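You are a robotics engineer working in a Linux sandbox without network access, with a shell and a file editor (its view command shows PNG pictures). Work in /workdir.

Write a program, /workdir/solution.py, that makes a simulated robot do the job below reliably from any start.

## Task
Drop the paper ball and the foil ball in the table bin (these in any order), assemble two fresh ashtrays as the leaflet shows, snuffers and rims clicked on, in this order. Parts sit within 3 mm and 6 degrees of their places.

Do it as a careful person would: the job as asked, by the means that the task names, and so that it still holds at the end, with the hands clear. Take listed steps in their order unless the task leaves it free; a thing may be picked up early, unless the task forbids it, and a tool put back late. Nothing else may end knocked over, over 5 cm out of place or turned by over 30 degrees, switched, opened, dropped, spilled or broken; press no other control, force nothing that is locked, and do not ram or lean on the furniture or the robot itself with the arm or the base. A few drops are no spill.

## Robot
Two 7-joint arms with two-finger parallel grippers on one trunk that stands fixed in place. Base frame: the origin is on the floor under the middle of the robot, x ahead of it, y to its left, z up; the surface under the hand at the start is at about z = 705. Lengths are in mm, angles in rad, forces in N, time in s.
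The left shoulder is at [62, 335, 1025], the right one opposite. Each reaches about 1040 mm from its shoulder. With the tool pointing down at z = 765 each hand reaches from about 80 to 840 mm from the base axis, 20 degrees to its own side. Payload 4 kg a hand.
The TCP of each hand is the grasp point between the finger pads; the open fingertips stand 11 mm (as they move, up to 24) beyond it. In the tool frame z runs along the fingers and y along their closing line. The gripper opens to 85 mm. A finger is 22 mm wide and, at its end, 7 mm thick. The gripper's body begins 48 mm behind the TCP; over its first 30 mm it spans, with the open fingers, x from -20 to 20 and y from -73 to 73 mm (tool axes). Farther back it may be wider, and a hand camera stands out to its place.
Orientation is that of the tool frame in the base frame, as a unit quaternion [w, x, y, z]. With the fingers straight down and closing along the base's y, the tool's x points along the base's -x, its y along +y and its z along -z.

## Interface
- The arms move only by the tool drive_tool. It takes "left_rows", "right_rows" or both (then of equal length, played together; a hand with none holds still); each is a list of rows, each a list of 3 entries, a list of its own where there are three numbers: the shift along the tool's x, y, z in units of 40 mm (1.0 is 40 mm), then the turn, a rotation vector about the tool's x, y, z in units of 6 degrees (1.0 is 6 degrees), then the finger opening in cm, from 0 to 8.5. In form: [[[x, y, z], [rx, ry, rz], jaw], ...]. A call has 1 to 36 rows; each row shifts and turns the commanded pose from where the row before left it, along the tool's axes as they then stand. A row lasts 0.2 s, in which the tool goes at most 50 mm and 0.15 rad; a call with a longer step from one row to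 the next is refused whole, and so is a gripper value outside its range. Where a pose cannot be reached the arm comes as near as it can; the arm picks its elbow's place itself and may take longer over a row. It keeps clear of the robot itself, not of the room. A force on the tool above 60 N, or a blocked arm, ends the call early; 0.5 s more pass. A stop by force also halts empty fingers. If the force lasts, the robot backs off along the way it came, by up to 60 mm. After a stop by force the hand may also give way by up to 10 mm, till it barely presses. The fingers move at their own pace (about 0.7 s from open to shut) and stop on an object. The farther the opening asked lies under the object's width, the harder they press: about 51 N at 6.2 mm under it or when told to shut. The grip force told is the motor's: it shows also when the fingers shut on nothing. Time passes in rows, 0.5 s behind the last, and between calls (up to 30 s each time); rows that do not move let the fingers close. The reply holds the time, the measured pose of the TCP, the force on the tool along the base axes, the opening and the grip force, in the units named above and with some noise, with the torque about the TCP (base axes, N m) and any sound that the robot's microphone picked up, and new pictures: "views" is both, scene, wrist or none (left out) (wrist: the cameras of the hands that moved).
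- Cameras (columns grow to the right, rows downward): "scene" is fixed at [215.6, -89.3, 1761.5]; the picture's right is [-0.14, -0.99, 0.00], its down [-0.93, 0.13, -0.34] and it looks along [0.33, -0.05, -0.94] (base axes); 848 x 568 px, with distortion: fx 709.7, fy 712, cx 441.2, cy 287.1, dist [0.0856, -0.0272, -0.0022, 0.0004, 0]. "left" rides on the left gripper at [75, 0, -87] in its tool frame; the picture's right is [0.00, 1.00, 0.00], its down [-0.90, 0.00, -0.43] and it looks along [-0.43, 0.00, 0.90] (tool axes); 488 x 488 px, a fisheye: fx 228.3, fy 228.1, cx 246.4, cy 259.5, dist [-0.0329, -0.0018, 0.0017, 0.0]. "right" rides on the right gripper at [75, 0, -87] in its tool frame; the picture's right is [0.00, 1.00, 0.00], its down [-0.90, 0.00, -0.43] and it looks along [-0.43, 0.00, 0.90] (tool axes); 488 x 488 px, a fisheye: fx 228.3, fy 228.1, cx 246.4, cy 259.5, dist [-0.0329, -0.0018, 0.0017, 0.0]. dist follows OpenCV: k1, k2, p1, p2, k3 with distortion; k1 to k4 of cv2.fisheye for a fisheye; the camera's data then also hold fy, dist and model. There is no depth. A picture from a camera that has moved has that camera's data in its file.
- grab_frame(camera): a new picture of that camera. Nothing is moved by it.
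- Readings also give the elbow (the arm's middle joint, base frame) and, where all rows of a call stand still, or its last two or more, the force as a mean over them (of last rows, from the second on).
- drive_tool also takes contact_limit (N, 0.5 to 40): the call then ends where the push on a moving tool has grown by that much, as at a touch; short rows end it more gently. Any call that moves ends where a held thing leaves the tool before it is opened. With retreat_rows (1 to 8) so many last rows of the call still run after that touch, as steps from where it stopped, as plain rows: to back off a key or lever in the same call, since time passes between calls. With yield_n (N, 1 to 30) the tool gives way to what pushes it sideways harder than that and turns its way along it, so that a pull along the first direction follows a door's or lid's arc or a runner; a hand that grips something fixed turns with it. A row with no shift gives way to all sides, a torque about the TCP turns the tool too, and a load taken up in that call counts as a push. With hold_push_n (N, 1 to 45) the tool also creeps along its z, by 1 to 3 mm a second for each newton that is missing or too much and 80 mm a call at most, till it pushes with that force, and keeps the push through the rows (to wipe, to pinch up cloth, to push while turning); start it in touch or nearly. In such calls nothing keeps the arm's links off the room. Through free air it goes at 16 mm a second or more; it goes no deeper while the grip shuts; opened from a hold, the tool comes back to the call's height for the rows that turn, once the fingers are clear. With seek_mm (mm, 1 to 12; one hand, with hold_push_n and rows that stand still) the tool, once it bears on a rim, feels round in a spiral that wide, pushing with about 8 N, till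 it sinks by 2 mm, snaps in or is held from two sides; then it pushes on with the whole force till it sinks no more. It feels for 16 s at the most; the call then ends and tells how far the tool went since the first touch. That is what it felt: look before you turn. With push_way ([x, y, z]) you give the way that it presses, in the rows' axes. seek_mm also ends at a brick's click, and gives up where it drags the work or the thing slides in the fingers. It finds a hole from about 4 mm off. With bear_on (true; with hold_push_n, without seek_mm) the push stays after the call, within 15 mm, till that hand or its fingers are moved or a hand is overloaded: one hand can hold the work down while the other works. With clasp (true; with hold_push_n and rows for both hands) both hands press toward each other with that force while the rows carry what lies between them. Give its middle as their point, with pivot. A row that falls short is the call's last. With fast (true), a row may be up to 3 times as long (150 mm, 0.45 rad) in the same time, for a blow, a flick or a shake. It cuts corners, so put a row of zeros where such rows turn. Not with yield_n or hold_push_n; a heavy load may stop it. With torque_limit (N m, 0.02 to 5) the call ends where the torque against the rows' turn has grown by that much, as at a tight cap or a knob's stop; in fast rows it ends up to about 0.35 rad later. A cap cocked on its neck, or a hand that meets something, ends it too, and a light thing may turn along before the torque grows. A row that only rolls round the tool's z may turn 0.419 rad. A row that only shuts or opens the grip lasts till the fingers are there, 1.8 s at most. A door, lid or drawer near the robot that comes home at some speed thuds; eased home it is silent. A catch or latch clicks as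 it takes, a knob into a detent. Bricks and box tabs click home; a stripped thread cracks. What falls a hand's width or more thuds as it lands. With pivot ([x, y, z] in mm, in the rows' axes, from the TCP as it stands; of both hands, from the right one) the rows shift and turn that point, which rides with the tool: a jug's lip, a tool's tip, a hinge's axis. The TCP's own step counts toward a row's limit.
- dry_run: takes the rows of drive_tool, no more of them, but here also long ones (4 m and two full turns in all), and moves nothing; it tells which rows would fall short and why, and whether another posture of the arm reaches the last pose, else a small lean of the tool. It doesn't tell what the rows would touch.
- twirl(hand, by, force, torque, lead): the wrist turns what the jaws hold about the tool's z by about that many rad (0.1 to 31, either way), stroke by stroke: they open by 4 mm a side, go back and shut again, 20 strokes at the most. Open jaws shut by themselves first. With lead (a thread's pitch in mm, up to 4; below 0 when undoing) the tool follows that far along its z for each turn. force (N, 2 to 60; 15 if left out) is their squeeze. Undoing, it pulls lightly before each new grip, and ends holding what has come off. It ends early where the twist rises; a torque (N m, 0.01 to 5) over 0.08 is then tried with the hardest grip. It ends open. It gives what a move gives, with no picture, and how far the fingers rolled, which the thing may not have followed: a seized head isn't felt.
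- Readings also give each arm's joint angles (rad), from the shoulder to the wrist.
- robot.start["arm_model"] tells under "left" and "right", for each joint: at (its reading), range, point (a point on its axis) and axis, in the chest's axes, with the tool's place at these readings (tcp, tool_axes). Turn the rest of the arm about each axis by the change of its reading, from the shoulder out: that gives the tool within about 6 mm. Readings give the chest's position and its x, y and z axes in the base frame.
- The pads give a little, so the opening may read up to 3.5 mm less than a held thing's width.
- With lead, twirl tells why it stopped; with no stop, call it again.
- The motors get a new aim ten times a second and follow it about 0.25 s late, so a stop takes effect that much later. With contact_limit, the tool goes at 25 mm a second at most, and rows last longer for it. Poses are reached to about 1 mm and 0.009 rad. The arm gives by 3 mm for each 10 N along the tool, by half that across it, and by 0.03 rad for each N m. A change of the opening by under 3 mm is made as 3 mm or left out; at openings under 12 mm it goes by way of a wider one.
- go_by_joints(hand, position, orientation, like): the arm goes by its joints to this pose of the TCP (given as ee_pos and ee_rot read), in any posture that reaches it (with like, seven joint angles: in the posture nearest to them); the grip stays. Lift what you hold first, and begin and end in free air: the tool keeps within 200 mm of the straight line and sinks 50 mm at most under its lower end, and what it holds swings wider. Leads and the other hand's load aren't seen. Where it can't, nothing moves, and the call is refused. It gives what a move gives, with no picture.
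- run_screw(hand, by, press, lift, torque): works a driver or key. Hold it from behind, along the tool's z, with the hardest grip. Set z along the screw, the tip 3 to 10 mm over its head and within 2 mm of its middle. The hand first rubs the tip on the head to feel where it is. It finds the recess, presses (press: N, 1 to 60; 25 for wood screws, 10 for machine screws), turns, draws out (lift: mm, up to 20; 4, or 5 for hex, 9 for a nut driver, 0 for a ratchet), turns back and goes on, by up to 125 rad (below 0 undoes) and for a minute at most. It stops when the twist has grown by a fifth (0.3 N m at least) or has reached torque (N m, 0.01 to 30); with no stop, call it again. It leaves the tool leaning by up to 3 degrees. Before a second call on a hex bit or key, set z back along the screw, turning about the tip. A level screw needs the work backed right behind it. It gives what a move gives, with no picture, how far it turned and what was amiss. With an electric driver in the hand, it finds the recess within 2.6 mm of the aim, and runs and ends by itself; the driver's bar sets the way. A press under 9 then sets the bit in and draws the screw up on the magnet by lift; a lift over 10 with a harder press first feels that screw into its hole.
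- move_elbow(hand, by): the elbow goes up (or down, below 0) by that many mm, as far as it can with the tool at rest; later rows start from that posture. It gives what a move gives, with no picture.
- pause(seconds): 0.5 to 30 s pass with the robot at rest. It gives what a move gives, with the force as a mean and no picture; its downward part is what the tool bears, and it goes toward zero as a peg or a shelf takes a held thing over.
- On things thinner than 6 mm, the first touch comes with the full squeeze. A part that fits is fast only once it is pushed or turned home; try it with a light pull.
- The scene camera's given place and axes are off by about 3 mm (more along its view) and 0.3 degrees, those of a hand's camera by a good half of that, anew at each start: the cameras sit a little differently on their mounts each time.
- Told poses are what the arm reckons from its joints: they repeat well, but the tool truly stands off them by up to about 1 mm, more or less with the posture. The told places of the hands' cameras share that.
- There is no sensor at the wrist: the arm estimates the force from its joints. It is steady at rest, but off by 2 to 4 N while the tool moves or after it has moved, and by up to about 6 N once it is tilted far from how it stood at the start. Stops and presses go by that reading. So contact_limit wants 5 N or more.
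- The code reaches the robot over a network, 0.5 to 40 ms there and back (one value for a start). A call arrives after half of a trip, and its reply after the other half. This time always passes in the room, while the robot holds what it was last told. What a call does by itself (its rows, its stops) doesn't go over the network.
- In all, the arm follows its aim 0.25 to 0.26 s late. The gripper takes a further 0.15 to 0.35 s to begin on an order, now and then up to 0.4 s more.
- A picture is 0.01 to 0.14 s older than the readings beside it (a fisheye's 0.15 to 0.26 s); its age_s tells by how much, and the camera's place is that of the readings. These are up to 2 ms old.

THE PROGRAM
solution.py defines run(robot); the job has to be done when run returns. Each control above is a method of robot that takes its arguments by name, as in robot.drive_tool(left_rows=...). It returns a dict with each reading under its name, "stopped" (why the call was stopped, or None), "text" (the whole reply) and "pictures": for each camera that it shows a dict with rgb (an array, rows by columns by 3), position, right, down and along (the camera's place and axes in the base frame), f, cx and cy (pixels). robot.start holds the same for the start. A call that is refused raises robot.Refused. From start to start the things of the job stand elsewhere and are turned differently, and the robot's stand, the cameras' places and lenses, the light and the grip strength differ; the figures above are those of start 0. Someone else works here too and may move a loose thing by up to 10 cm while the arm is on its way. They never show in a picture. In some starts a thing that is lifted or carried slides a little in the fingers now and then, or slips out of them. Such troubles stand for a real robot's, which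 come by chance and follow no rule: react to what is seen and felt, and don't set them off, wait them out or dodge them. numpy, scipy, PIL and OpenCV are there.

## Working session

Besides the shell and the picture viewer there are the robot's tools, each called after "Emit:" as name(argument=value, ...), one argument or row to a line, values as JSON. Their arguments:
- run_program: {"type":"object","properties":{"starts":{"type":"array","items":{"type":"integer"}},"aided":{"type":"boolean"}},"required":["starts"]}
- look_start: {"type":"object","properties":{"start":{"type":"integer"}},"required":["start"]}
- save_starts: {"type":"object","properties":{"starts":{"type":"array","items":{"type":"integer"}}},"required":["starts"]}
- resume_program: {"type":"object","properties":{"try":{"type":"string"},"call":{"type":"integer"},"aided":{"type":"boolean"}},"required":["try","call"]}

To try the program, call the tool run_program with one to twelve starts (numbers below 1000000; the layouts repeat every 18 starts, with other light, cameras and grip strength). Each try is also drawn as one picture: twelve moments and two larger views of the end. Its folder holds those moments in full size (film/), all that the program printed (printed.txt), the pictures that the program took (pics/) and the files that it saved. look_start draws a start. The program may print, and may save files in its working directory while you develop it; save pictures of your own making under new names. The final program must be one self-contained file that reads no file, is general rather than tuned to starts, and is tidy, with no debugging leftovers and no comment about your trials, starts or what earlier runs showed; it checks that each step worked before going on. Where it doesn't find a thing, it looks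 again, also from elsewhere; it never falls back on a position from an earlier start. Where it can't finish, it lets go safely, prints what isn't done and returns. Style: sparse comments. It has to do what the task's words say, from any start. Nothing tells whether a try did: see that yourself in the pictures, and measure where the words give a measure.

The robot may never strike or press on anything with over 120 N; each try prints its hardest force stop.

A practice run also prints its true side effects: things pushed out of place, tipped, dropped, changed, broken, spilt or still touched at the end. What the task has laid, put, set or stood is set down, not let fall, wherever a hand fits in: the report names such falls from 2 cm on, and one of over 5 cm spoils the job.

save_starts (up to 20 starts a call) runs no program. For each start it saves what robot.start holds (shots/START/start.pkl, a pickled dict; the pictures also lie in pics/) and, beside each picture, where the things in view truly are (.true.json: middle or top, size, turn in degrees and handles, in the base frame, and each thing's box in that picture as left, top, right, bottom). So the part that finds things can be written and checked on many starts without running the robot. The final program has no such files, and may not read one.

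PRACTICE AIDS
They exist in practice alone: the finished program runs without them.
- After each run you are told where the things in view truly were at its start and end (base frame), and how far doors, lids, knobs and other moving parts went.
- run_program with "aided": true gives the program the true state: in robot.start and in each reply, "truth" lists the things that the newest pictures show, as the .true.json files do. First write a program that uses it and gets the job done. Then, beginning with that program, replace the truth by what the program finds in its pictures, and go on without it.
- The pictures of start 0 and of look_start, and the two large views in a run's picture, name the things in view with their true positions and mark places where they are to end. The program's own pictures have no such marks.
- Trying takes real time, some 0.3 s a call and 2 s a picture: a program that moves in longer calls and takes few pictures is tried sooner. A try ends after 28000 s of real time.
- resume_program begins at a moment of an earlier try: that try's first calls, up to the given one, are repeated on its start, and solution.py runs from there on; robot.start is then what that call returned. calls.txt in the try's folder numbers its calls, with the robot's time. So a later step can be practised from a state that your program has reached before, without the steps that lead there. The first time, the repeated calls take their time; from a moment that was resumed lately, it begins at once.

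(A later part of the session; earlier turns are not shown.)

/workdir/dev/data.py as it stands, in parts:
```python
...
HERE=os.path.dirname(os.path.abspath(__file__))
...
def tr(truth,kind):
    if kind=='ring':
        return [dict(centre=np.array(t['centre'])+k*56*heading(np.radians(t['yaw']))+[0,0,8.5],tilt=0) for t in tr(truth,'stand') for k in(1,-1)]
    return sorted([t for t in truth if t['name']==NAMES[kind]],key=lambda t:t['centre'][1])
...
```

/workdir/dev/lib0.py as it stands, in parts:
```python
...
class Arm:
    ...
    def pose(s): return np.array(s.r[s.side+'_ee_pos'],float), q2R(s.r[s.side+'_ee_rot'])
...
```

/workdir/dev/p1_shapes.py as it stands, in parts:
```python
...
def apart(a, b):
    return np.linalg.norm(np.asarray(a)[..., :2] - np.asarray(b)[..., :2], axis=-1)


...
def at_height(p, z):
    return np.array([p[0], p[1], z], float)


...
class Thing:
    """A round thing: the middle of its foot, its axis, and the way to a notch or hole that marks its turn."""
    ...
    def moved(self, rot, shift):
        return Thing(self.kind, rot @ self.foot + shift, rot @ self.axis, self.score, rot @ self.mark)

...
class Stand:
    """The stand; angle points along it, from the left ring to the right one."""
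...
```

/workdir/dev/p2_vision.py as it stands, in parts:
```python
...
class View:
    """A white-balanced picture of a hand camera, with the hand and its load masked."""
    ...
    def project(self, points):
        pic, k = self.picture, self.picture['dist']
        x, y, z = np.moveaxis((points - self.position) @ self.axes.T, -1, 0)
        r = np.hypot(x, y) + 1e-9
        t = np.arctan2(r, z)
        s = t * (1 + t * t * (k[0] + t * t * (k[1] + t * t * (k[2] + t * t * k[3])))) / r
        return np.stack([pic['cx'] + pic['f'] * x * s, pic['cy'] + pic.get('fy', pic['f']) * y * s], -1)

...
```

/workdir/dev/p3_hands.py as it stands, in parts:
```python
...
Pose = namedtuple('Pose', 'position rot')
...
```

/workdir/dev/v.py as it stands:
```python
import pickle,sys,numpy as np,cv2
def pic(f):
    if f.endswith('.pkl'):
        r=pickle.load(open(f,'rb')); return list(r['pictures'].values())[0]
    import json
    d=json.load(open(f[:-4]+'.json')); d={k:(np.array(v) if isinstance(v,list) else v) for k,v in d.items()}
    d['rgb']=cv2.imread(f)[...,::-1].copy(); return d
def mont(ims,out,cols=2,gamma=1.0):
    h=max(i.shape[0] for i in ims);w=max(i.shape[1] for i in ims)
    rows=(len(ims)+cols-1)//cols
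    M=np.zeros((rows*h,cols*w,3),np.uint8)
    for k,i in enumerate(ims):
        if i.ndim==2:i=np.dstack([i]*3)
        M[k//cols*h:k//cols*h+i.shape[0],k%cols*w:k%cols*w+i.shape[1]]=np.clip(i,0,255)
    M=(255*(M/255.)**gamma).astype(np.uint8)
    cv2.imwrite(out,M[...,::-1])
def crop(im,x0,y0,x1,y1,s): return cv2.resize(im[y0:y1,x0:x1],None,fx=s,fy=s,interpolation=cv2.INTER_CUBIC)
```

Emit:
run_program(
  starts=[19,0],
  aided=true,
)

```text
start 19: the program ran to its end; ended at 599 s after 462 calls; force stops 0; side effects: none; picture: runs/007_start19/film.png
truly, at the start (base frame, mm): paper ball middle [755.0, -70.0, 720.0], turned -76.0 degrees; table bin middle [726.0, -279.0, 755.0], turned -86.0 degrees; foil ball middle [748.0, -127.0, 720.0], turned 45.0 degrees; ashtray stand middle [581.0, -104.0, 716.0], turned -87.0 degrees; steel dish middle [493.0, 85.0, 730.0], turned -15.0 degrees; black liner middle [608.0, 102.0, 731.0], turned -90.0 degrees; steel grate middle [633.0, 252.0, 720.0], turned 44.0 degrees; steel dish middle [483.0, -297.0, 730.0], turned -91.0 degrees; black liner middle [601.0, -299.0, 731.0], turned -91.0 degrees; steel grate middle [599.0, -431.0, 720.0], turned -91.0 degrees; brass snuffer middle [534.0, 201.0, 722.0], turned -15.0 degrees; notched rim middle [483.0, 292.0, 719.0], turned 174.0 degrees; brass snuffer middle [544.0, -364.0, 722.0], turned 179.0 degrees; notched rim middle [452.0, -430.0, 720.0], turned -158.0 degrees; green parts board middle [540.0, -364.0, 709.0], turned -91.0 degrees; green parts board middle [548.0, 168.0, 709.0], turned -90.0 degrees
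truly, at the end (base frame, mm): paper ball middle [753.0, -296.0, 721.0], turned 49.0 degrees; table bin middle [726.0, -279.0, 755.0], turned -86.0 degrees; foil ball middle [707.0, -278.0, 720.0], turned 41.0 degrees; ashtray stand middle [581.0, -104.0, 716.0], turned -87.0 degrees; steel dish middle [579.0, -48.0, 738.0], turned -46.0 degrees; black liner middle [579.0, -48.0, 743.0], turned -130.0 degrees; steel grate middle [578.0, -48.0, 748.0], turned -86.0 degrees; steel dish middle [584.0, -159.0, 738.0], turned -61.0 degrees; black liner middle [585.0, -159.0, 743.0], turned -57.0 degrees; steel grate middle [585.0, -159.0, 748.0], turned -90.0 degrees; brass snuffer middle [534.0, 201.0, 722.0], turned -15.0 degrees; notched rim middle [483.0, 292.0, 719.0], turned 174.0 degrees; brass snuffer middle [603.0, -140.0, 753.0], turned 130.0 degrees; notched rim middle [452.0, -430.0, 720.0], turned -158.0 degrees; shallow used ashtray middle [761.0, -95.0, 717.0], turned -76.0 degrees; green parts board middle [540.0, -364.0, 709.0], turned -91.0 degrees
Stopped, as the fingers do not get round the snuffer. Not done: the right snuffer, the left snuffer, the right rim, the left rim.
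276 STOP and): the held thing left the tool; the commanded pose is no; 276 MISHAP a move was stopped; 348 MISHAP the snuffer is not where it was seen; 390 MISHAP the snuffer did not click; 416 MISHAP the fingers do not get round the snuffer; 437 MISHAP the fingers do not get round the snuffer; 457 MISHAP the fingers do not get round the snuffer; 478 MISHAP the fingers do not get round the snuffer; 499 MISHAP the fingers do not get round the snuffer; 518 MISHAP the fingers do not get round the snuffer; 538 MISHAP the fingers do not get round the snuffer; 557 MISHAP the fingers do not get round the snuffer; 578 MISHAP the fingers do not get round the snuffer; 597 MISHAP the fingers do not get round the snuffer

start 0: the program ran to its end; ended at 479 s after 368 calls; force stops 0; side effects: none; picture: runs/007_start0/film.png
truly, at the start (base frame, mm): paper ball middle [677.0, -50.0, 720.0], turned -92.0 degrees; table bin middle [683.0, -288.0, 755.0], turned -87.0 degrees; foil ball middle [643.0, -178.0, 716.0], turned -17.0 degrees; ashtray stand middle [493.0, -90.0, 716.0], turned -81.0 degrees; steel dish middle [436.0, 141.0, 730.0], turned -92.0 degrees; black liner middle [577.0, 154.0, 731.0], turned 0.0 degrees; steel grate middle [558.0, 269.0, 720.0], turned -92.0 degrees; steel dish middle [440.0, -302.0, 730.0], turned -90.0 degrees; black liner middle [558.0, -302.0, 731.0], turned -90.0 degrees; steel grate middle [558.0, -434.0, 720.0], turned -90.0 degrees; brass snuffer middle [515.0, 87.0, 722.0], turned 88.0 degrees; notched rim middle [443.0, 273.0, 720.0], turned 178.0 degrees; brass snuffer middle [517.0, -513.0, 714.0], turned -4.0 degrees; notched rim middle [443.0, -434.0, 720.0], turned 180.0 degrees; green parts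 board middle [496.0, 205.0, 709.0], turned -92.0 degrees; green parts board middle [498.0, -368.0, 709.0], turned -90.0 degrees
truly, at the end (base frame, mm): table bin middle [683.0, -288.0, 755.0], turned -87.0 degrees; ashtray stand middle [493.0, -90.0, 716.0], turned -81.0 degrees; steel dish middle [485.0, -34.0, 738.0], turned -123.0 degrees; black liner middle [485.0, -34.0, 743.0], turned -40.0 degrees; steel grate middle [484.0, -35.0, 748.0], turned -132.0 degrees; steel dish middle [503.0, -145.0, 738.0], turned -121.0 degrees; black liner middle [503.0, -144.0, 743.0], turned -40.0 degrees; steel grate middle [503.0, -144.0, 748.0], turned -81.0 degrees; brass snuffer middle [515.0, 87.0, 722.0], turned 88.0 degrees; notched rim middle [443.0, 273.0, 720.0], turned 178.0 degrees; brass snuffer middle [518.0, -125.0, 753.0], turned 132.0 degrees; notched rim middle [443.0, -434.0, 720.0], turned 180.0 degrees; shallow used ashtray middle [676.0, -76.0, 717.0], turned -92.0 degrees; green parts board middle [496.0, 205.0, 709.0], turned -92.0 degrees; green parts board middle [498.0, -368.0, 709.0], turned -90.0 degrees; sponge middle [700.0, 380.0, 721.0]
Stopped, as a pose is out of reach. Not done: the right snuffer, the left snuffer, the right rim, the left rim.
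384 MISHAP the snuffer did not click; 396 MISHAP a pose is out of reach; 405 MISHAP a pose is out of reach; 414 MISHAP a pose is out of reach; 423 MISHAP a pose is out of reach; 432 MISHAP a pose is out of reach; 441 MISHAP a pose is out of reach; 450 MISHAP a pose is out of reach; 459 MISHAP a pose is out of reach; 468 MISHAP a pose is out of reach; 476 MISHAP a pose is out of reach
```

```bash
cd /workdir; grep -v " look" runs/007_start19/log.txt | cut -c1-170 | awk '$1<420' | grep -v "^$"
```

```text
  38.4 c17 mount right [1.5 0.4 1.7] [-0.  -0.1 -0. ] [ 580.5 -103.   721. ] -87.22318059326409 0.9195612431444241
  63.6 c31 mount left [ 0.1  0.2 -2.7] [-0.1 -0.1 -0. ] [ 580.7 -103.   721. ] -87.1508971629062 0.9662408759124088
  69.9 c35  known bin [ 726.2 -278.   753.4] tilt 0.2 sc 1.00 ERR [ 0.2  1.  -1.6] true tilt 0 yaw -86.0
  69.9 c35  known bowl [ 876.7 -387.5  725.2] tilt 0.1 sc 0.72
  69.9 c35  known tray [758.8 -93.2 717. ] tilt 0.1 sc 0.57
  69.9 c35  known paper ball [753.9 -61.9 719. ] tilt 0.0 sc 0.87 ERR [-1.1  8.1 -1. ] true tilt 0 yaw -76.0
  69.9 c35  known foil ball [ 747.3 -123.9  719. ] tilt 0.0 sc 1.03 ERR [-0.7  3.1 -1. ] true tilt 0 yaw 45.0
  69.9 c35  known bowl [ 745.2 -494.8  724.4] tilt 0.0 sc 0.85
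  69.9 c35  known dish [ 482.7 -296.1  729.6] tilt 0.5 sc 0.94 ERR [-0.3  0.9 -0.4] true tilt 0 yaw -91.0
  69.9 c35  known liner [ 601.  -298.   730.1] tilt 1.2 sc 0.86 ERR [ 0.   1.  -0.9] true tilt 0 yaw -91.0
  69.9 c35  known grate [ 599.1 -430.   720. ] tilt 1.0 sc 1.00 ERR [ 0.1  1.  -0. ] true tilt 0 yaw -91.0
  69.9 c35  known rim [ 451.9 -428.6  720.1] tilt 2.2 sc 0.82 ERR [-0.1  1.4  0.1] true tilt 0 yaw -158.0
  69.9 c35  known snuffer [ 543.5 -362.8  718. ] tilt 0.0 sc 0.98 ERR [-0.5  1.2 -4. ] true tilt 0 yaw 179.0
  69.9 c35  known dish [492.5  85.3 730.2] tilt 1.6 sc 0.84 ERR [-0.5  0.3  0.2] true tilt 0 yaw -15.0
  69.9 c35  known liner [608.1 102.2 730.1] tilt 1.6 sc 1.00 ERR [ 0.1  0.2 -0.9] true tilt 0 yaw -90.0
  69.9 c35  known grate [632.9 252.8 719.6] tilt 2.0 sc 1.00 ERR [-0.1  0.8 -0.4] true tilt 0 yaw 44.0
  69.9 c35  known rim [482.3 292.5 718.3] tilt 7.3 sc 0.96 ERR [-0.7  0.5 -0.7] true tilt 8 yaw 174.0
  69.9 c35  known paper ball [354.1 159.8 719. ] tilt 0.0 sc 0.40 ERR [-400.9  229.8   -1. ] true tilt 0 yaw -76.0
  69.9 c35  known snuffer [533.2 201.7 718. ] tilt 0.0 sc 0.85 ERR [-0.8  0.7 -4. ] true tilt 0 yaw -15.0
  74.1 c38 located foil ball [ 747.4 -126.7  719. ] tilt 0.0 sc 1.03 ERR [-0.6  0.3 -1. ] true tilt 0 yaw 45.0
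  79.9 c42  grip 46.0 46.5 0.1 F [-0.9  0.5 -2.2]
  83.2 c43  feel False [ 747.5 -122.2  736.8] left [-0.4  0.  -1.1] F [-0.2  0.8  0. ] None
  84.9 c44  grip 29.5 29.2 0.0 F [-0.1  1.6 -0.6]
  86.0 c45  grip 26.4 26.8 1.3 F [-0.1  1.5 -0.6]
  88.0 c46  grip 23.3 26.8 16.5 F [-0.1  1.6 -0.6]
  92.5 c50 located bin [ 726.1 -278.7  753.4] tilt 0.0 sc 0.98 ERR [ 0.1  0.3 -1.6] true tilt 0 yaw -86.0
  97.7 c54  feel False [ 731.4 -276.7  808.2] left [-0.  -0.2 -0. ] F [-1.6  0.  -2.6] foot 780.0
  99.2 c55  grip 42.0 42.5 0.0 F [-1.7  0.  -2.5]
 102.9 c59 DONE right foil ball cpu 6 
 105.9 c62 located paper ball [753.7 -70.1 719. ] tilt 0.0 sc 0.79 ERR [-1.3 -0.1 -1. ] true tilt 0 yaw -76.0
 112.6 c67  grip 46.0 46.5 0.0 F [-1.2  0.5 -0.8]
 115.9 c68  feel False [751.6 -70.6 737.8] left [ 0.4  0.4 -0.4] F [ 0.3  0.5 -0.2] None
 117.4 c69  grip 29.5 29.2 0.2 F [ 0.   1.5 -0.7]
 118.5 c70  grip 26.4 26.5 0.1 F [ 0.   1.5 -0.6]
 119.6 c71  grip 23.3 23.2 3.7 F [ 0.   1.4 -0.4]
 121.2 c72  grip 20.2 22.0 7.7 F [ 0.   1.5 -0.5]
 123.2 c73  grip 17.1 20.5 16.4 F [ 0.   1.5 -0.6]
 128.1 c77 located bin [ 726.1 -278.7  753.6] tilt 0.0 sc 0.95 ERR [ 0.1  0.3 -1.4] true tilt 0 yaw -86.0
 133.2 c81  feel False [ 726.7 -278.3  809.9] left [ 0.3  0.7 -0.6] F [-0.5 -1.5 -4.1] foot 779.7
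 135.0 c82  grip 42.0 42.0 0.1 F [-0.5 -1.5 -4.1]
 138.7 c86 DONE right paper ball cpu 8 
 141.8 c89 located dish [ 482.6 -297.   729.5] tilt 1.7 sc 0.94 ERR [-0.4 -0.  -0.5] true tilt 0 yaw -91.0
 144.2 c92 measured dish [ 482.6 -296.9  730. ] tilt 0.0 sc 0.91 ERR [-0.4  0.1 -0. ] true tilt 0 yaw -91.0
 148.4 c94  feel False [ 467.4 -257.5  754.2] left [-0.9  0.1 -0.5] F [ 0.4 -1.  -1.8] None
 150.1 c95  grip 0.0 4.5 51.9 F [ 0.8 -1.  -0.7]
 153.3 c99 load [  0.3 -41.8 -41.5] [ 0.1 -0. ] dish [ 561.3 -250.7  787.5] tilt 0.3 sc 0.88 ERR [-0.7 -0.7  0.5] true tilt 0 yaw -61.0
 153.3 c99 seat [ 583.2 -159.3  720.9] [-0.   0.5 -0.1] angle -87.1
 159.1 c103  feel True [ 551.2 -133.7  762.9] left [ 0.3 -0.9  8.4] F [-2.5  1.1  0.2] foot 721.5
 160.4 c104  grip 12.5 12.8 0.1 F [-1.9 -0.2 -0.9]
 163.5 c108 seated dish [ 583.  -159.7  737.6] tilt 0.2 sc 1.00 ERR [ 0.   0.3 -0.4] true tilt 0 yaw -61.0
 166.1 c109 DONE right dish cpu 9 
 168.9 c112 located dish [493.1  85.6 729.4] tilt 1.9 sc 0.96 ERR [ 0.1  0.6 -0.6] true tilt 0 yaw -15.0
 171.3 c115 measured dish [492.8  85.7 730. ] tilt 0.0 sc 0.98 ERR [-0.2  0.7 -0. ] true tilt 0 yaw -15.0
 176.0 c118  feel False [506.8 125.3 754.5] left [-0.3  0.4 -0.2] F [ 0.  -1.   1.3] None
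 177.8 c119  grip 0.0 4.5 52.7 F [-0.7 -1.2  0.4]
 180.9 c123 load [ -1.  -41.8 -41.5] [-0.2 -0. ] dish [490.7  -9.  763.5] tilt 0.3 sc 0.88 ERR [-0.3  1.   0.5] true tilt 0 yaw -45.0
 180.9 c123 seat [577.9 -47.  720.5] [ 0.3  1.  -0.5] angle -87.1
 186.6 c127  feel True [610.5 -21.  762.7] left [-0.1 -0.   8.2] F [-0.7 -0.5  2.5] foot 721.2
 188.1 c128  grip 12.0 12.0 0.1 F [-0.5 -0.7  2.2]
 191.2 c132 seated dish [578.5 -47.1 737.2] tilt 0.1 sc 1.00 ERR [ 0.5  0.9 -0.8] true tilt 0 yaw -46.0
 193.8 c133 DONE left dish cpu 10 
 197.7 c136 located liner [ 600.3 -298.4  731. ] tilt 1.1 sc 0.91 ERR [-0.7  0.6 -0. ] true tilt 0 yaw -91.0
 200.0 c139 measured liner [ 600.5 -298.3  731.5] tilt 0.0 sc 0.93 ERR [-0.5  0.7  0.5] true tilt 0 yaw -91.0
 205.6 c143  feel False [ 599.8 -297.9  756.2] left [-0.7  0.4 -0.6] F [-0.3  0.2 -0.4] None
 207.3 c144  grip 0.0 12.0 55.5 F [-0.3  0.3 -0.3]
 210.7 c148 load [  1.1   0.2 -43.3] [-0.1 -0. ] liner [ 519.1 -213.5  791.2] tilt 0.2 sc 0.86 ERR [ 0.1 -0.5  0.2] true tilt 0 yaw -56.0
 210.7 c148 seat [ 582.9 -159.9  720.8] [ 0.  -0.1 -0.2] angle -87.4
 218.5 c152  feel True [ 583.5 -160.5  768.4] left [1.2 0.2 8.1] F [-1.3 -1.4 -2.1] foot 725.1
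 220.0 c153  grip 20.0 20.5 0.0 F [-0.4 -0.4 -0.9]
 223.0 c157 seated liner [ 583.1 -159.5  743.7] tilt 0.2 sc 0.83 ERR [-0.9  0.5  0.7] true tilt 0 yaw -57.0
 225.5 c158 DONE right liner cpu 11 
 234.2 c167 located liner [608.4 102.4 731.2] tilt 2.1 sc 0.80 ERR [0.4 0.4 0.2] true tilt 0 yaw -90.0
 236.5 c170 measured liner [608.  102.3 731.5] tilt 0.0 sc 0.80 ERR [0.  0.3 0.5] true tilt 0 yaw -90.0
 242.1 c174  feel False [608.2 102.  756.4] left [ 0.2 -0.3 -0.4] F [-0.3 -0.8  1.6] None
 243.8 c175  grip 0.0 11.5 55.7 F [-0.2 -0.7  1.2]
 247.3 c179 load [ -0.4   0.  -44.8] [-0.5 -0. ] liner [522.6  18.5 791.9] tilt 0.5 sc 0.68 ERR [-0.4  0.5 -0.1] true tilt 0 yaw -130.0
 247.3 c179 seat [578.4 -47.3 720.6] [ 0.6  0.6 -0.4] angle -87.4
 255.5 c183  feel True [579.3 -48.  769.2] left [ 0.4 -0.1  7.4] F [-0.8  1.5  2. ] foot 724.4
 256.8 c184  grip 19.5 19.2 0.1 F [-0.8  1.4  1.7]
 259.9 c188 seated liner [579.1 -47.5 743.9] tilt 0.6 sc 0.89 ERR [0.1 0.5 0.9] true tilt 0 yaw -130.0
 262.4 c189 DONE left liner cpu 13 
 265.9 c192 located grate [ 598.8 -429.9  719.8] tilt 0.8 sc 1.00 ERR [-0.2  1.1 -0.2] true tilt 0 yaw -91.0
 268.2 c195 measured grate [ 598.6 -430.   720. ] tilt 0.0 sc 1.00 yaw 89.2 ERR [-0.4  1.  -0. ] true tilt 0 yaw -91.0
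 273.1 c199  feel False [ 598.2 -429.7  741.1] left [-0.4  0.3 -0.2] F [-0.2  0.8 -0.8] None
 274.8 c200  grip 12.0 22.0 52.0 F [ 0.1  1.  -0.8]
 276.1 c202 STOP stopped in row 1 (right hand): the held thing left the tool; the commanded pose is now the measured one
 276.1 c202 MISHAP a move was stopped
 281.9 c207 located grate [ 598.5 -429.   720. ] tilt 0.6 sc 1.00 ERR [-0.5  0.   0. ] true tilt 0 yaw -91.0
 284.3 c210 measured grate [ 598.4 -428.9  720. ] tilt 0.0 sc 1.00 yaw 88.8 ERR [-0.6  0.1 -0. ] true tilt 0 yaw -91.0
 287.8 c212  feel False [ 598.2 -428.9  741. ] left [-0.2 -0.  -0.3] F [-1.5  1.3 -1.4] None
 289.5 c213  grip 12.0 22.0 51.5 F [-1.   1.5 -1.3]
 293.9 c217 load [  0.6   0.1 -28. ] [-0.6 -0. ] grate [ 498.6 -166.1  777. ] tilt 0.9 sc 0.53 yaw 94.1 ERR [-0.4 -0.1 -0. ] true tilt 0 yaw -87.0
 293.9 c217 seat [ 583.3 -159.5  721.3] [0.4 0.3 0.3] angle -87.4
 300.7 c221  feel True [ 583.3 -160.8  769. ] left [ 0.3 -1.1  7.9] F [-0.6  0.5  0.1] foot 740.9
 302.2 c222  grip 30.0 30.0 0.1 F [-0.3  0.6 -0.4]
 305.3 c226 seated grate [ 583.  -162.   751.2] tilt 0.3 sc 0.38 yaw 90.5 ERR [-1.  -2.   3.2] true tilt 0 yaw -89.0
 308.0 c227 DONE right grate cpu 15 
 311.6 c230 located grate [632.1 252.4 719.4] tilt 2.5 sc 0.94 ERR [-0.9  0.4 -0.6] true tilt 0 yaw 44.0
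 314.0 c233 measured grate [632.6 252.5 720. ] tilt 0.0 sc 0.97 yaw 43.5 ERR [-0.4  0.5 -0. ] true tilt 0 yaw 44.0
 319.1 c237  feel False [632.3 252.9 740.6] left [-0.3  0.4 -0.7] F [-0.2 -0.4  2.5] None
 320.6 c238  grip 12.0 21.5 47.7 F [ 0.7 -1.1  2.1]
 326.4 c242 load [  0.9  -0.1 -27.9] [-2.1  0. ] grate [632.9  15.7 777.5] tilt 2.0 sc 0.64 yaw -89.4 ERR [-0.1 -0.3 -0.5] true tilt 0 yaw -87.0
 326.4 c242 seat [578.3 -47.3 720.7] [ 0.5  0.6 -0.3] angle -87.4
 333.2 c246  feel True [579.1 -47.8 768.6] left [ 0.7 -0.4  7.7] F [-0.7 -0.5  1.6] foot 740.7
 334.7 c247  grip 29.5 29.5 0.2 F [0.2 0.3 1.9]
 339.5 c251 seated grate [578.5 -46.3 744.3] tilt 0.3 sc 0.47 yaw 94.0 ERR [ 0.5  1.7 -3.7] true tilt 0 yaw -86.0
 342.2 c252 DONE left grate cpu 16 
 345.9 c255 located snuffer [ 543.9 -363.4  718. ] tilt 0.0 sc 0.97 ERR [-0.1  0.6 -4. ] true tilt 0 yaw 179.0
 345.9 c255  choose pick_part cost 18.8 [ 543.9 -363.4  732.8] [-0. -0.  0. -0.]
 348.4 c258 measured snuffer [ 543.4 -363.4  714. ] tilt 0.0 sc 0.34 ERR [-0.6  0.6 -8. ] true tilt 0 yaw 179.0
 348.4 c258 MISHAP the snuffer is not where it was seen
 356.1 c266 located snuffer [ 543.5 -363.4  718. ] tilt 0.0 sc 0.97 ERR [-0.5  0.6 -4. ] true tilt 0 yaw 179.0
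 356.1 c266  choose pick_part cost 18.8 [ 543.5 -363.4  732.8] [ 0. -0.  0. -0.]
 358.5 c269 measured snuffer [ 543.  -363.3  714. ] tilt 0.0 sc 0.38 ERR [-1.   0.7 -8. ] true tilt 0 yaw 179.0
 358.5 c269  choose pick_part cost 18.8 [ 543.  -363.3  732.8] [ 0. -0.  0. -0.]
 362.4 c271  feel False [ 542.8 -363.1  735.9] left [-0.2  0.2  3.1] F [-2.3  0.6  5.3] None
 364.6 c272  grip 10.0 18.5 44.2 F [-1.   0.4  7. ]
 368.8 c277 load [ -5.3   0.  -32. ] [1.3 0. ] snuffer [ 513.5 -218.3  780.1] tilt 1.4 sc 0.42 ERR [-4.5 -3.3 -6.9] true tilt 0 yaw -140.0
 368.8 c277 seat [ 583.5 -160.5  755. ] [ 0.6 -0.7 34. ] angle -87.4
 373.3 c279  feel True [ 586.5 -158.   787. ] left [-0.5 -0.4  6.6] F [ 0.5  0.7 -1.4] foot 754.9
 374.8 c280  grip 26.5 26.8 0.1 F [ 0.6  0.7 -1.9]
 377.8 c284 seated snuffer [ 583.  -160.9  763.9] tilt 0.2 sc 0.00 ERR [-19.  -19.9  10.9] true tilt 90 yaw 131.0
 381.9 c286  feel False [ 583.2 -161.4  789.2] left [ 0.1 -0.6 -0.8] F [-0.3  1.5 -1. ] None
 389.9 c293 MISHAP the snuffer did not click
 397.6 c301 located lying snuffer [ 598.8 -142.   719. ] tilt 90.0 sc 1.04 ERR [ -4.2  -2.  -34. ] true tilt 90 yaw 131.0
 408.4 c307  choose stand_up cost 35.9 [ 598.8 -142.   769.3] [-0.   0.   0.  40.7]
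 416.5 c313  feel True [ 599.  -142.3  778.6] left [ 0.2 -0.3  9.3] F [-1.3  0.7  1.6] None
 416.5 c313 MISHAP the fingers do not get round the snuffer
```

```bash
cd /workdir; cut -c1-190 runs/007_start19/log.txt | awk '$1>225 && $1<235'; cut -c1-190 runs/007_start0/log.txt | awk '$1>280 && $1<400' | grep -v "^$"; grep " grip" runs/007_start0/log.txt | head -12
cd dev; cat >> data.py <<'E'
class Shot: pass
def shot(run,n=None):
    f=run if n is None else glob.glob(f'{HERE}/../runs/{run}/v{n:03d}_*.pkl')[0]
    d=pickle.load(open(f,'rb'));s=Shot();s.__dict__.update(d);s.file=f.split('runs/')[-1]
    s.picture['rgb']=cv2.imdecode(s.png,1);s.pose=Pose(*s.pose)
    s.view=View(s.picture,s.white,s.mount,s.pose,s.width)
    s.load=s.load and Thing(*s.load);s.things=[Thing(*t) for t in s.things];s.stand=s.stand and Stand(*s.stand)
    s.held=s.load and s.load.moved(s.pose.rot,s.pose.position)
    return s
def shots(runs,tag): return sorted(glob.glob(f'{HERE}/../runs/{runs}/v*_{tag}.pkl'))
def at(s,p,half=40,size=240,gain=.8):
    c=s.view.project(np.array(p,float));k=size/2/half;M=np.array([[k,0,size/2-k*c[0]],[0,k,size/2-k*c[1]]])
    return cv2.warpAffine((np.clip(s.view.image*gain,0,1)**.7*255).astype(np.uint8),M,(size,size),flags=cv2.INTER_CUBIC)
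def full(s,size=400): return cv2.resize((np.clip(s.view.image*.8,0,1)**.7*255).astype(np.uint8),(size,size),interpolation=cv2.INTER_AREA)
def near(s,kind,p):
    T=tr(s.truth,kind.replace('lying ',''))
    return min(T,key=lambda q:apart(q['centre'],p)) if T else None
E
cat > t_a.py <<'E'
from data import *
ims=[]
for f in shots('007*','bin_ball'):
    s=shot(f)
    if not s.load: ims.append(at(s,at_height(s.view.position,720),60,240,3))
for f in shots('007_start0','top_end')[:2]+shots('007_start0','stand_up')[:2]+[f for f in shots('007*','place_part') if shot(f).load.kind=='snuffer']:
    s=shot(f);q=near(s,'snuffer',s.pose.position);ims.append(at(s,q['centre'],35 if 'top_end' in f else 60))
mont(ims,'../view/b.png',5)
E
python3 t_a.py
```

```text
 225.5 c158 DONE right liner cpu 11 
 228.4 c161  look 33 locate left [491.  285.3 957.8] yaw -0
 231.9 c164  look 34 locate left [600.2 116.3 893.9] yaw -10
 234.2 c167  look 35 locate left [608.4 102.6 892.5] yaw -10
 234.2 c167 located liner [608.4 102.4 731.2] tilt 2.1 sc 0.80 ERR [0.4 0.4 0.2] true tilt 0 yaw -90.0
 283.1 c204  look 41 locate left [555.  268.3 893.5] yaw 0
 283.1 c204 located grate [557.5 269.  720. ] tilt 2.0 sc 0.98 ERR [-0.5 -0.   0. ] true tilt 0 yaw -92.0
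 285.4 c207  look 42 pick_part left [634.1 270.4 869.1] yaw 0
 285.4 c207 measured grate [556.9 268.8 720. ] tilt 0.0 sc 1.00 yaw 88.0 ERR [-1.1 -0.2 -0. ] true tilt 0 yaw -92.0
 289.2 c209  feel False [557.3 268.9 740.6] left [ 0.4  0.1 -0.7] F [ 0.5  1.4 -1. ] None
 290.9 c210  grip 12.0 22.1 46.7 F [ 0.5  1.3 -0.4]
 295.7 c214  look 43 place_part left [473.8 -36.1 888.3] yaw 10
 295.7 c214 load [ -0.   0. -28.] [ 1.1 -0. ] grate [402.2 -49.1 776.4] tilt 0.8 sc 0.67 yaw 149.9 ERR [-0.8 -0.1 -0.6] true tilt 0 yaw -81.0
 295.7 c214 seat [484.4 -34.9 720.9] [-1.4 -1.6 -0.1] angle -81.1
 303.6 c218  feel True [483.3 -34.8 768.6] left [-0.7 -0.2  7.6] F [ 1.5  0.5 -0.1] foot 740.6
 305.1 c219  grip 30.1 29.9 0.1 F [ 1.3  0.5 -1.1]
 308.1 c223  look 44 seated left [482.1 -34.2 904. ] yaw -40
 308.1 c223 seated grate [483.5 -33.9 745.3] tilt 0.1 sc 0.34 yaw 48.0 ERR [-0.5  1.1 -2.7] true tilt 0 yaw -132.0
 310.7 c224 DONE left grate cpu 14 
 313.9 c227  look 45 locate right [ 518.1 -509.4  893.4] yaw -10
 313.9 c227 located lying snuffer [ 517.5 -513.4  719. ] tilt 90.0 sc 0.85 ERR [ 0.5 -0.4  5. ] true tilt 90 yaw -4.0
 316.8 c230  look 46 top_end right [ 520.5 -629.2  843.2] yaw 1
 319.8 c233  look 47 top_end right [ 512.9 -398.   842.8] yaw 2
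 319.8 c234 DRY [] every row is in reach
 325.5 c238  look 48 stand_up right [ 516.  -640.2  797.9] yaw -90
 327.8 c239  feel False [ 517.7 -528.8  731.9] left [ 0.3 -0.2 -0.4] F [0.4 0.6 0.7] None
 329.6 c240  grip 10.0 19.7 41.0 F [0.5 0.4 0.9]
 330.5 c242 DRY [] every row is in reach
 336.6 c246  look 49 stand_up right [ 513.2 -417.8  865.8] yaw -30
 340.0 c247  feel True [ 539.6 -433.2  737.6] left [ 0.1 -0.7  6.3] F [1.9 1.9 2.8] foot 713.3
 341.5 c248  grip 27.7 28.6 0.1 F [2.2 1.7 2.1]
 347.2 c252  look 50 locate right [ 554.1 -442.4  892.9] yaw -20
 347.2 c252 located snuffer [ 554.1 -441.5  718. ] tilt 0.0 sc 0.98 ERR [-0.9  0.5 -4. ] true tilt 0 yaw 60.0
 347.2 c252  choose pick_part cost 18.8 [ 554.1 -441.5  732.8] [  0.  -0.   0. -20.]
 349.6 c255  look 51 pick_part right [ 624.2 -466.3  865. ] yaw -20
 349.6 c255 measured snuffer [ 553.6 -441.2  714. ] tilt 0.0 sc 0.35 ERR [-1.4  0.8 -8. ] true tilt 0 yaw 60.0
 349.6 c255  choose pick_part cost 18.8 [ 553.6 -441.2  732.8] [ -0.   0.   0. -20.]
 353.7 c257  feel True [ 554.  -440.6  735.1] left [0.4 0.6 2.3] F [-1.8  0.6  3.6] None
 356.1 c259  grip 10.0 19.0 44.5 F [-1.   0.2  1.8]
 360.3 c263  look 52 place_part right [ 496.4 -151.6  892.9] yaw 50
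 360.3 c263 load [ -4.4  -0.  -31.5] [0.8 0. ] snuffer [ 445.6 -212.8  780.1] tilt 0.5 sc 0.58 ERR [-3.4 -4.8 -7.9] true tilt 1 yaw 128.0
 360.3 c263 seat [ 502.8 -144.3  755. ] [ 0.2  0.5 34. ] angle -81.3
 366.1 c267  feel True [ 504.9 -141.3  785.9] left [-0.5 -0.   6. ] F [-1.6 -0.3  0.9] foot 754.3
 367.6 c268  grip 26.7 26.9 0.0 F [-1.5 -0.5  0.6]
 370.7 c272  look 53 seated right [ 502.4 -144.3  902. ] yaw 40
 370.7 c272 seated snuffer [ 502.5 -144.5  763.3] tilt 0.5 sc 0.00 ERR [-15.5 -19.5  10.3] true tilt 90 yaw 132.0
 376.3 c276  feel False [ 502.2 -144.6  790.1] left [-0.3 -0.1  0.1] F [-0.4 -0.6  2.5] None
 384.4 c283 MISHAP the snuffer did not click
 389.9 c288  look 54 locate right [ 501.8 -143.9  892.5] yaw 40
 392.2 c291  look 55 locate right [ 524.7 -120.8  892.3] yaw 40
 392.2 c291 located lying snuffer [ 518.1 -127.9  719. ] tilt 90.0 sc 1.03 ERR [  0.1  -2.9 -34. ] true tilt 90 yaw 132.0
 396.4 c294 MISHAP a pose is out of reach
  74.9 c41  grip 46.0 46.2 0.1 F [-1.  -0.1  0.3]
  79.7 c43  grip 29.5 29.2 0.1 F [0.2 0.3 2. ]
  80.8 c44  grip 26.4 27.2 3.4 F [0.  0.3 2.1]
  82.4 c45  grip 23.3 27.2 20.1 F [0.  0.1 2.1]
  93.5 c54  grip 42.0 42.2 0.0 F [0.2 0.6 1.6]
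 106.1 c65  grip 46.0 46.2 0.0 F [-1.7  0.1 -0.1]
 110.9 c67  grip 29.5 29.2 0.0 F [-0.4  0.7  0.2]
 112.1 c68  grip 26.4 26.5 0.0 F [-0.3  0.6  0.3]
 113.2 c69  grip 23.3 23.5 3.1 F [-0.3  0.5  0.3]
 114.7 c70  grip 20.2 21.8 7.5 F [-0.5  0.5  3. ]
 116.2 c71  grip 17.1 20.1 16.0 F [-0.6  0.3  3.2]
 127.9 c80  grip 42.0 42.2 0.1 F [ 0.3 -0.9  1.4]
```

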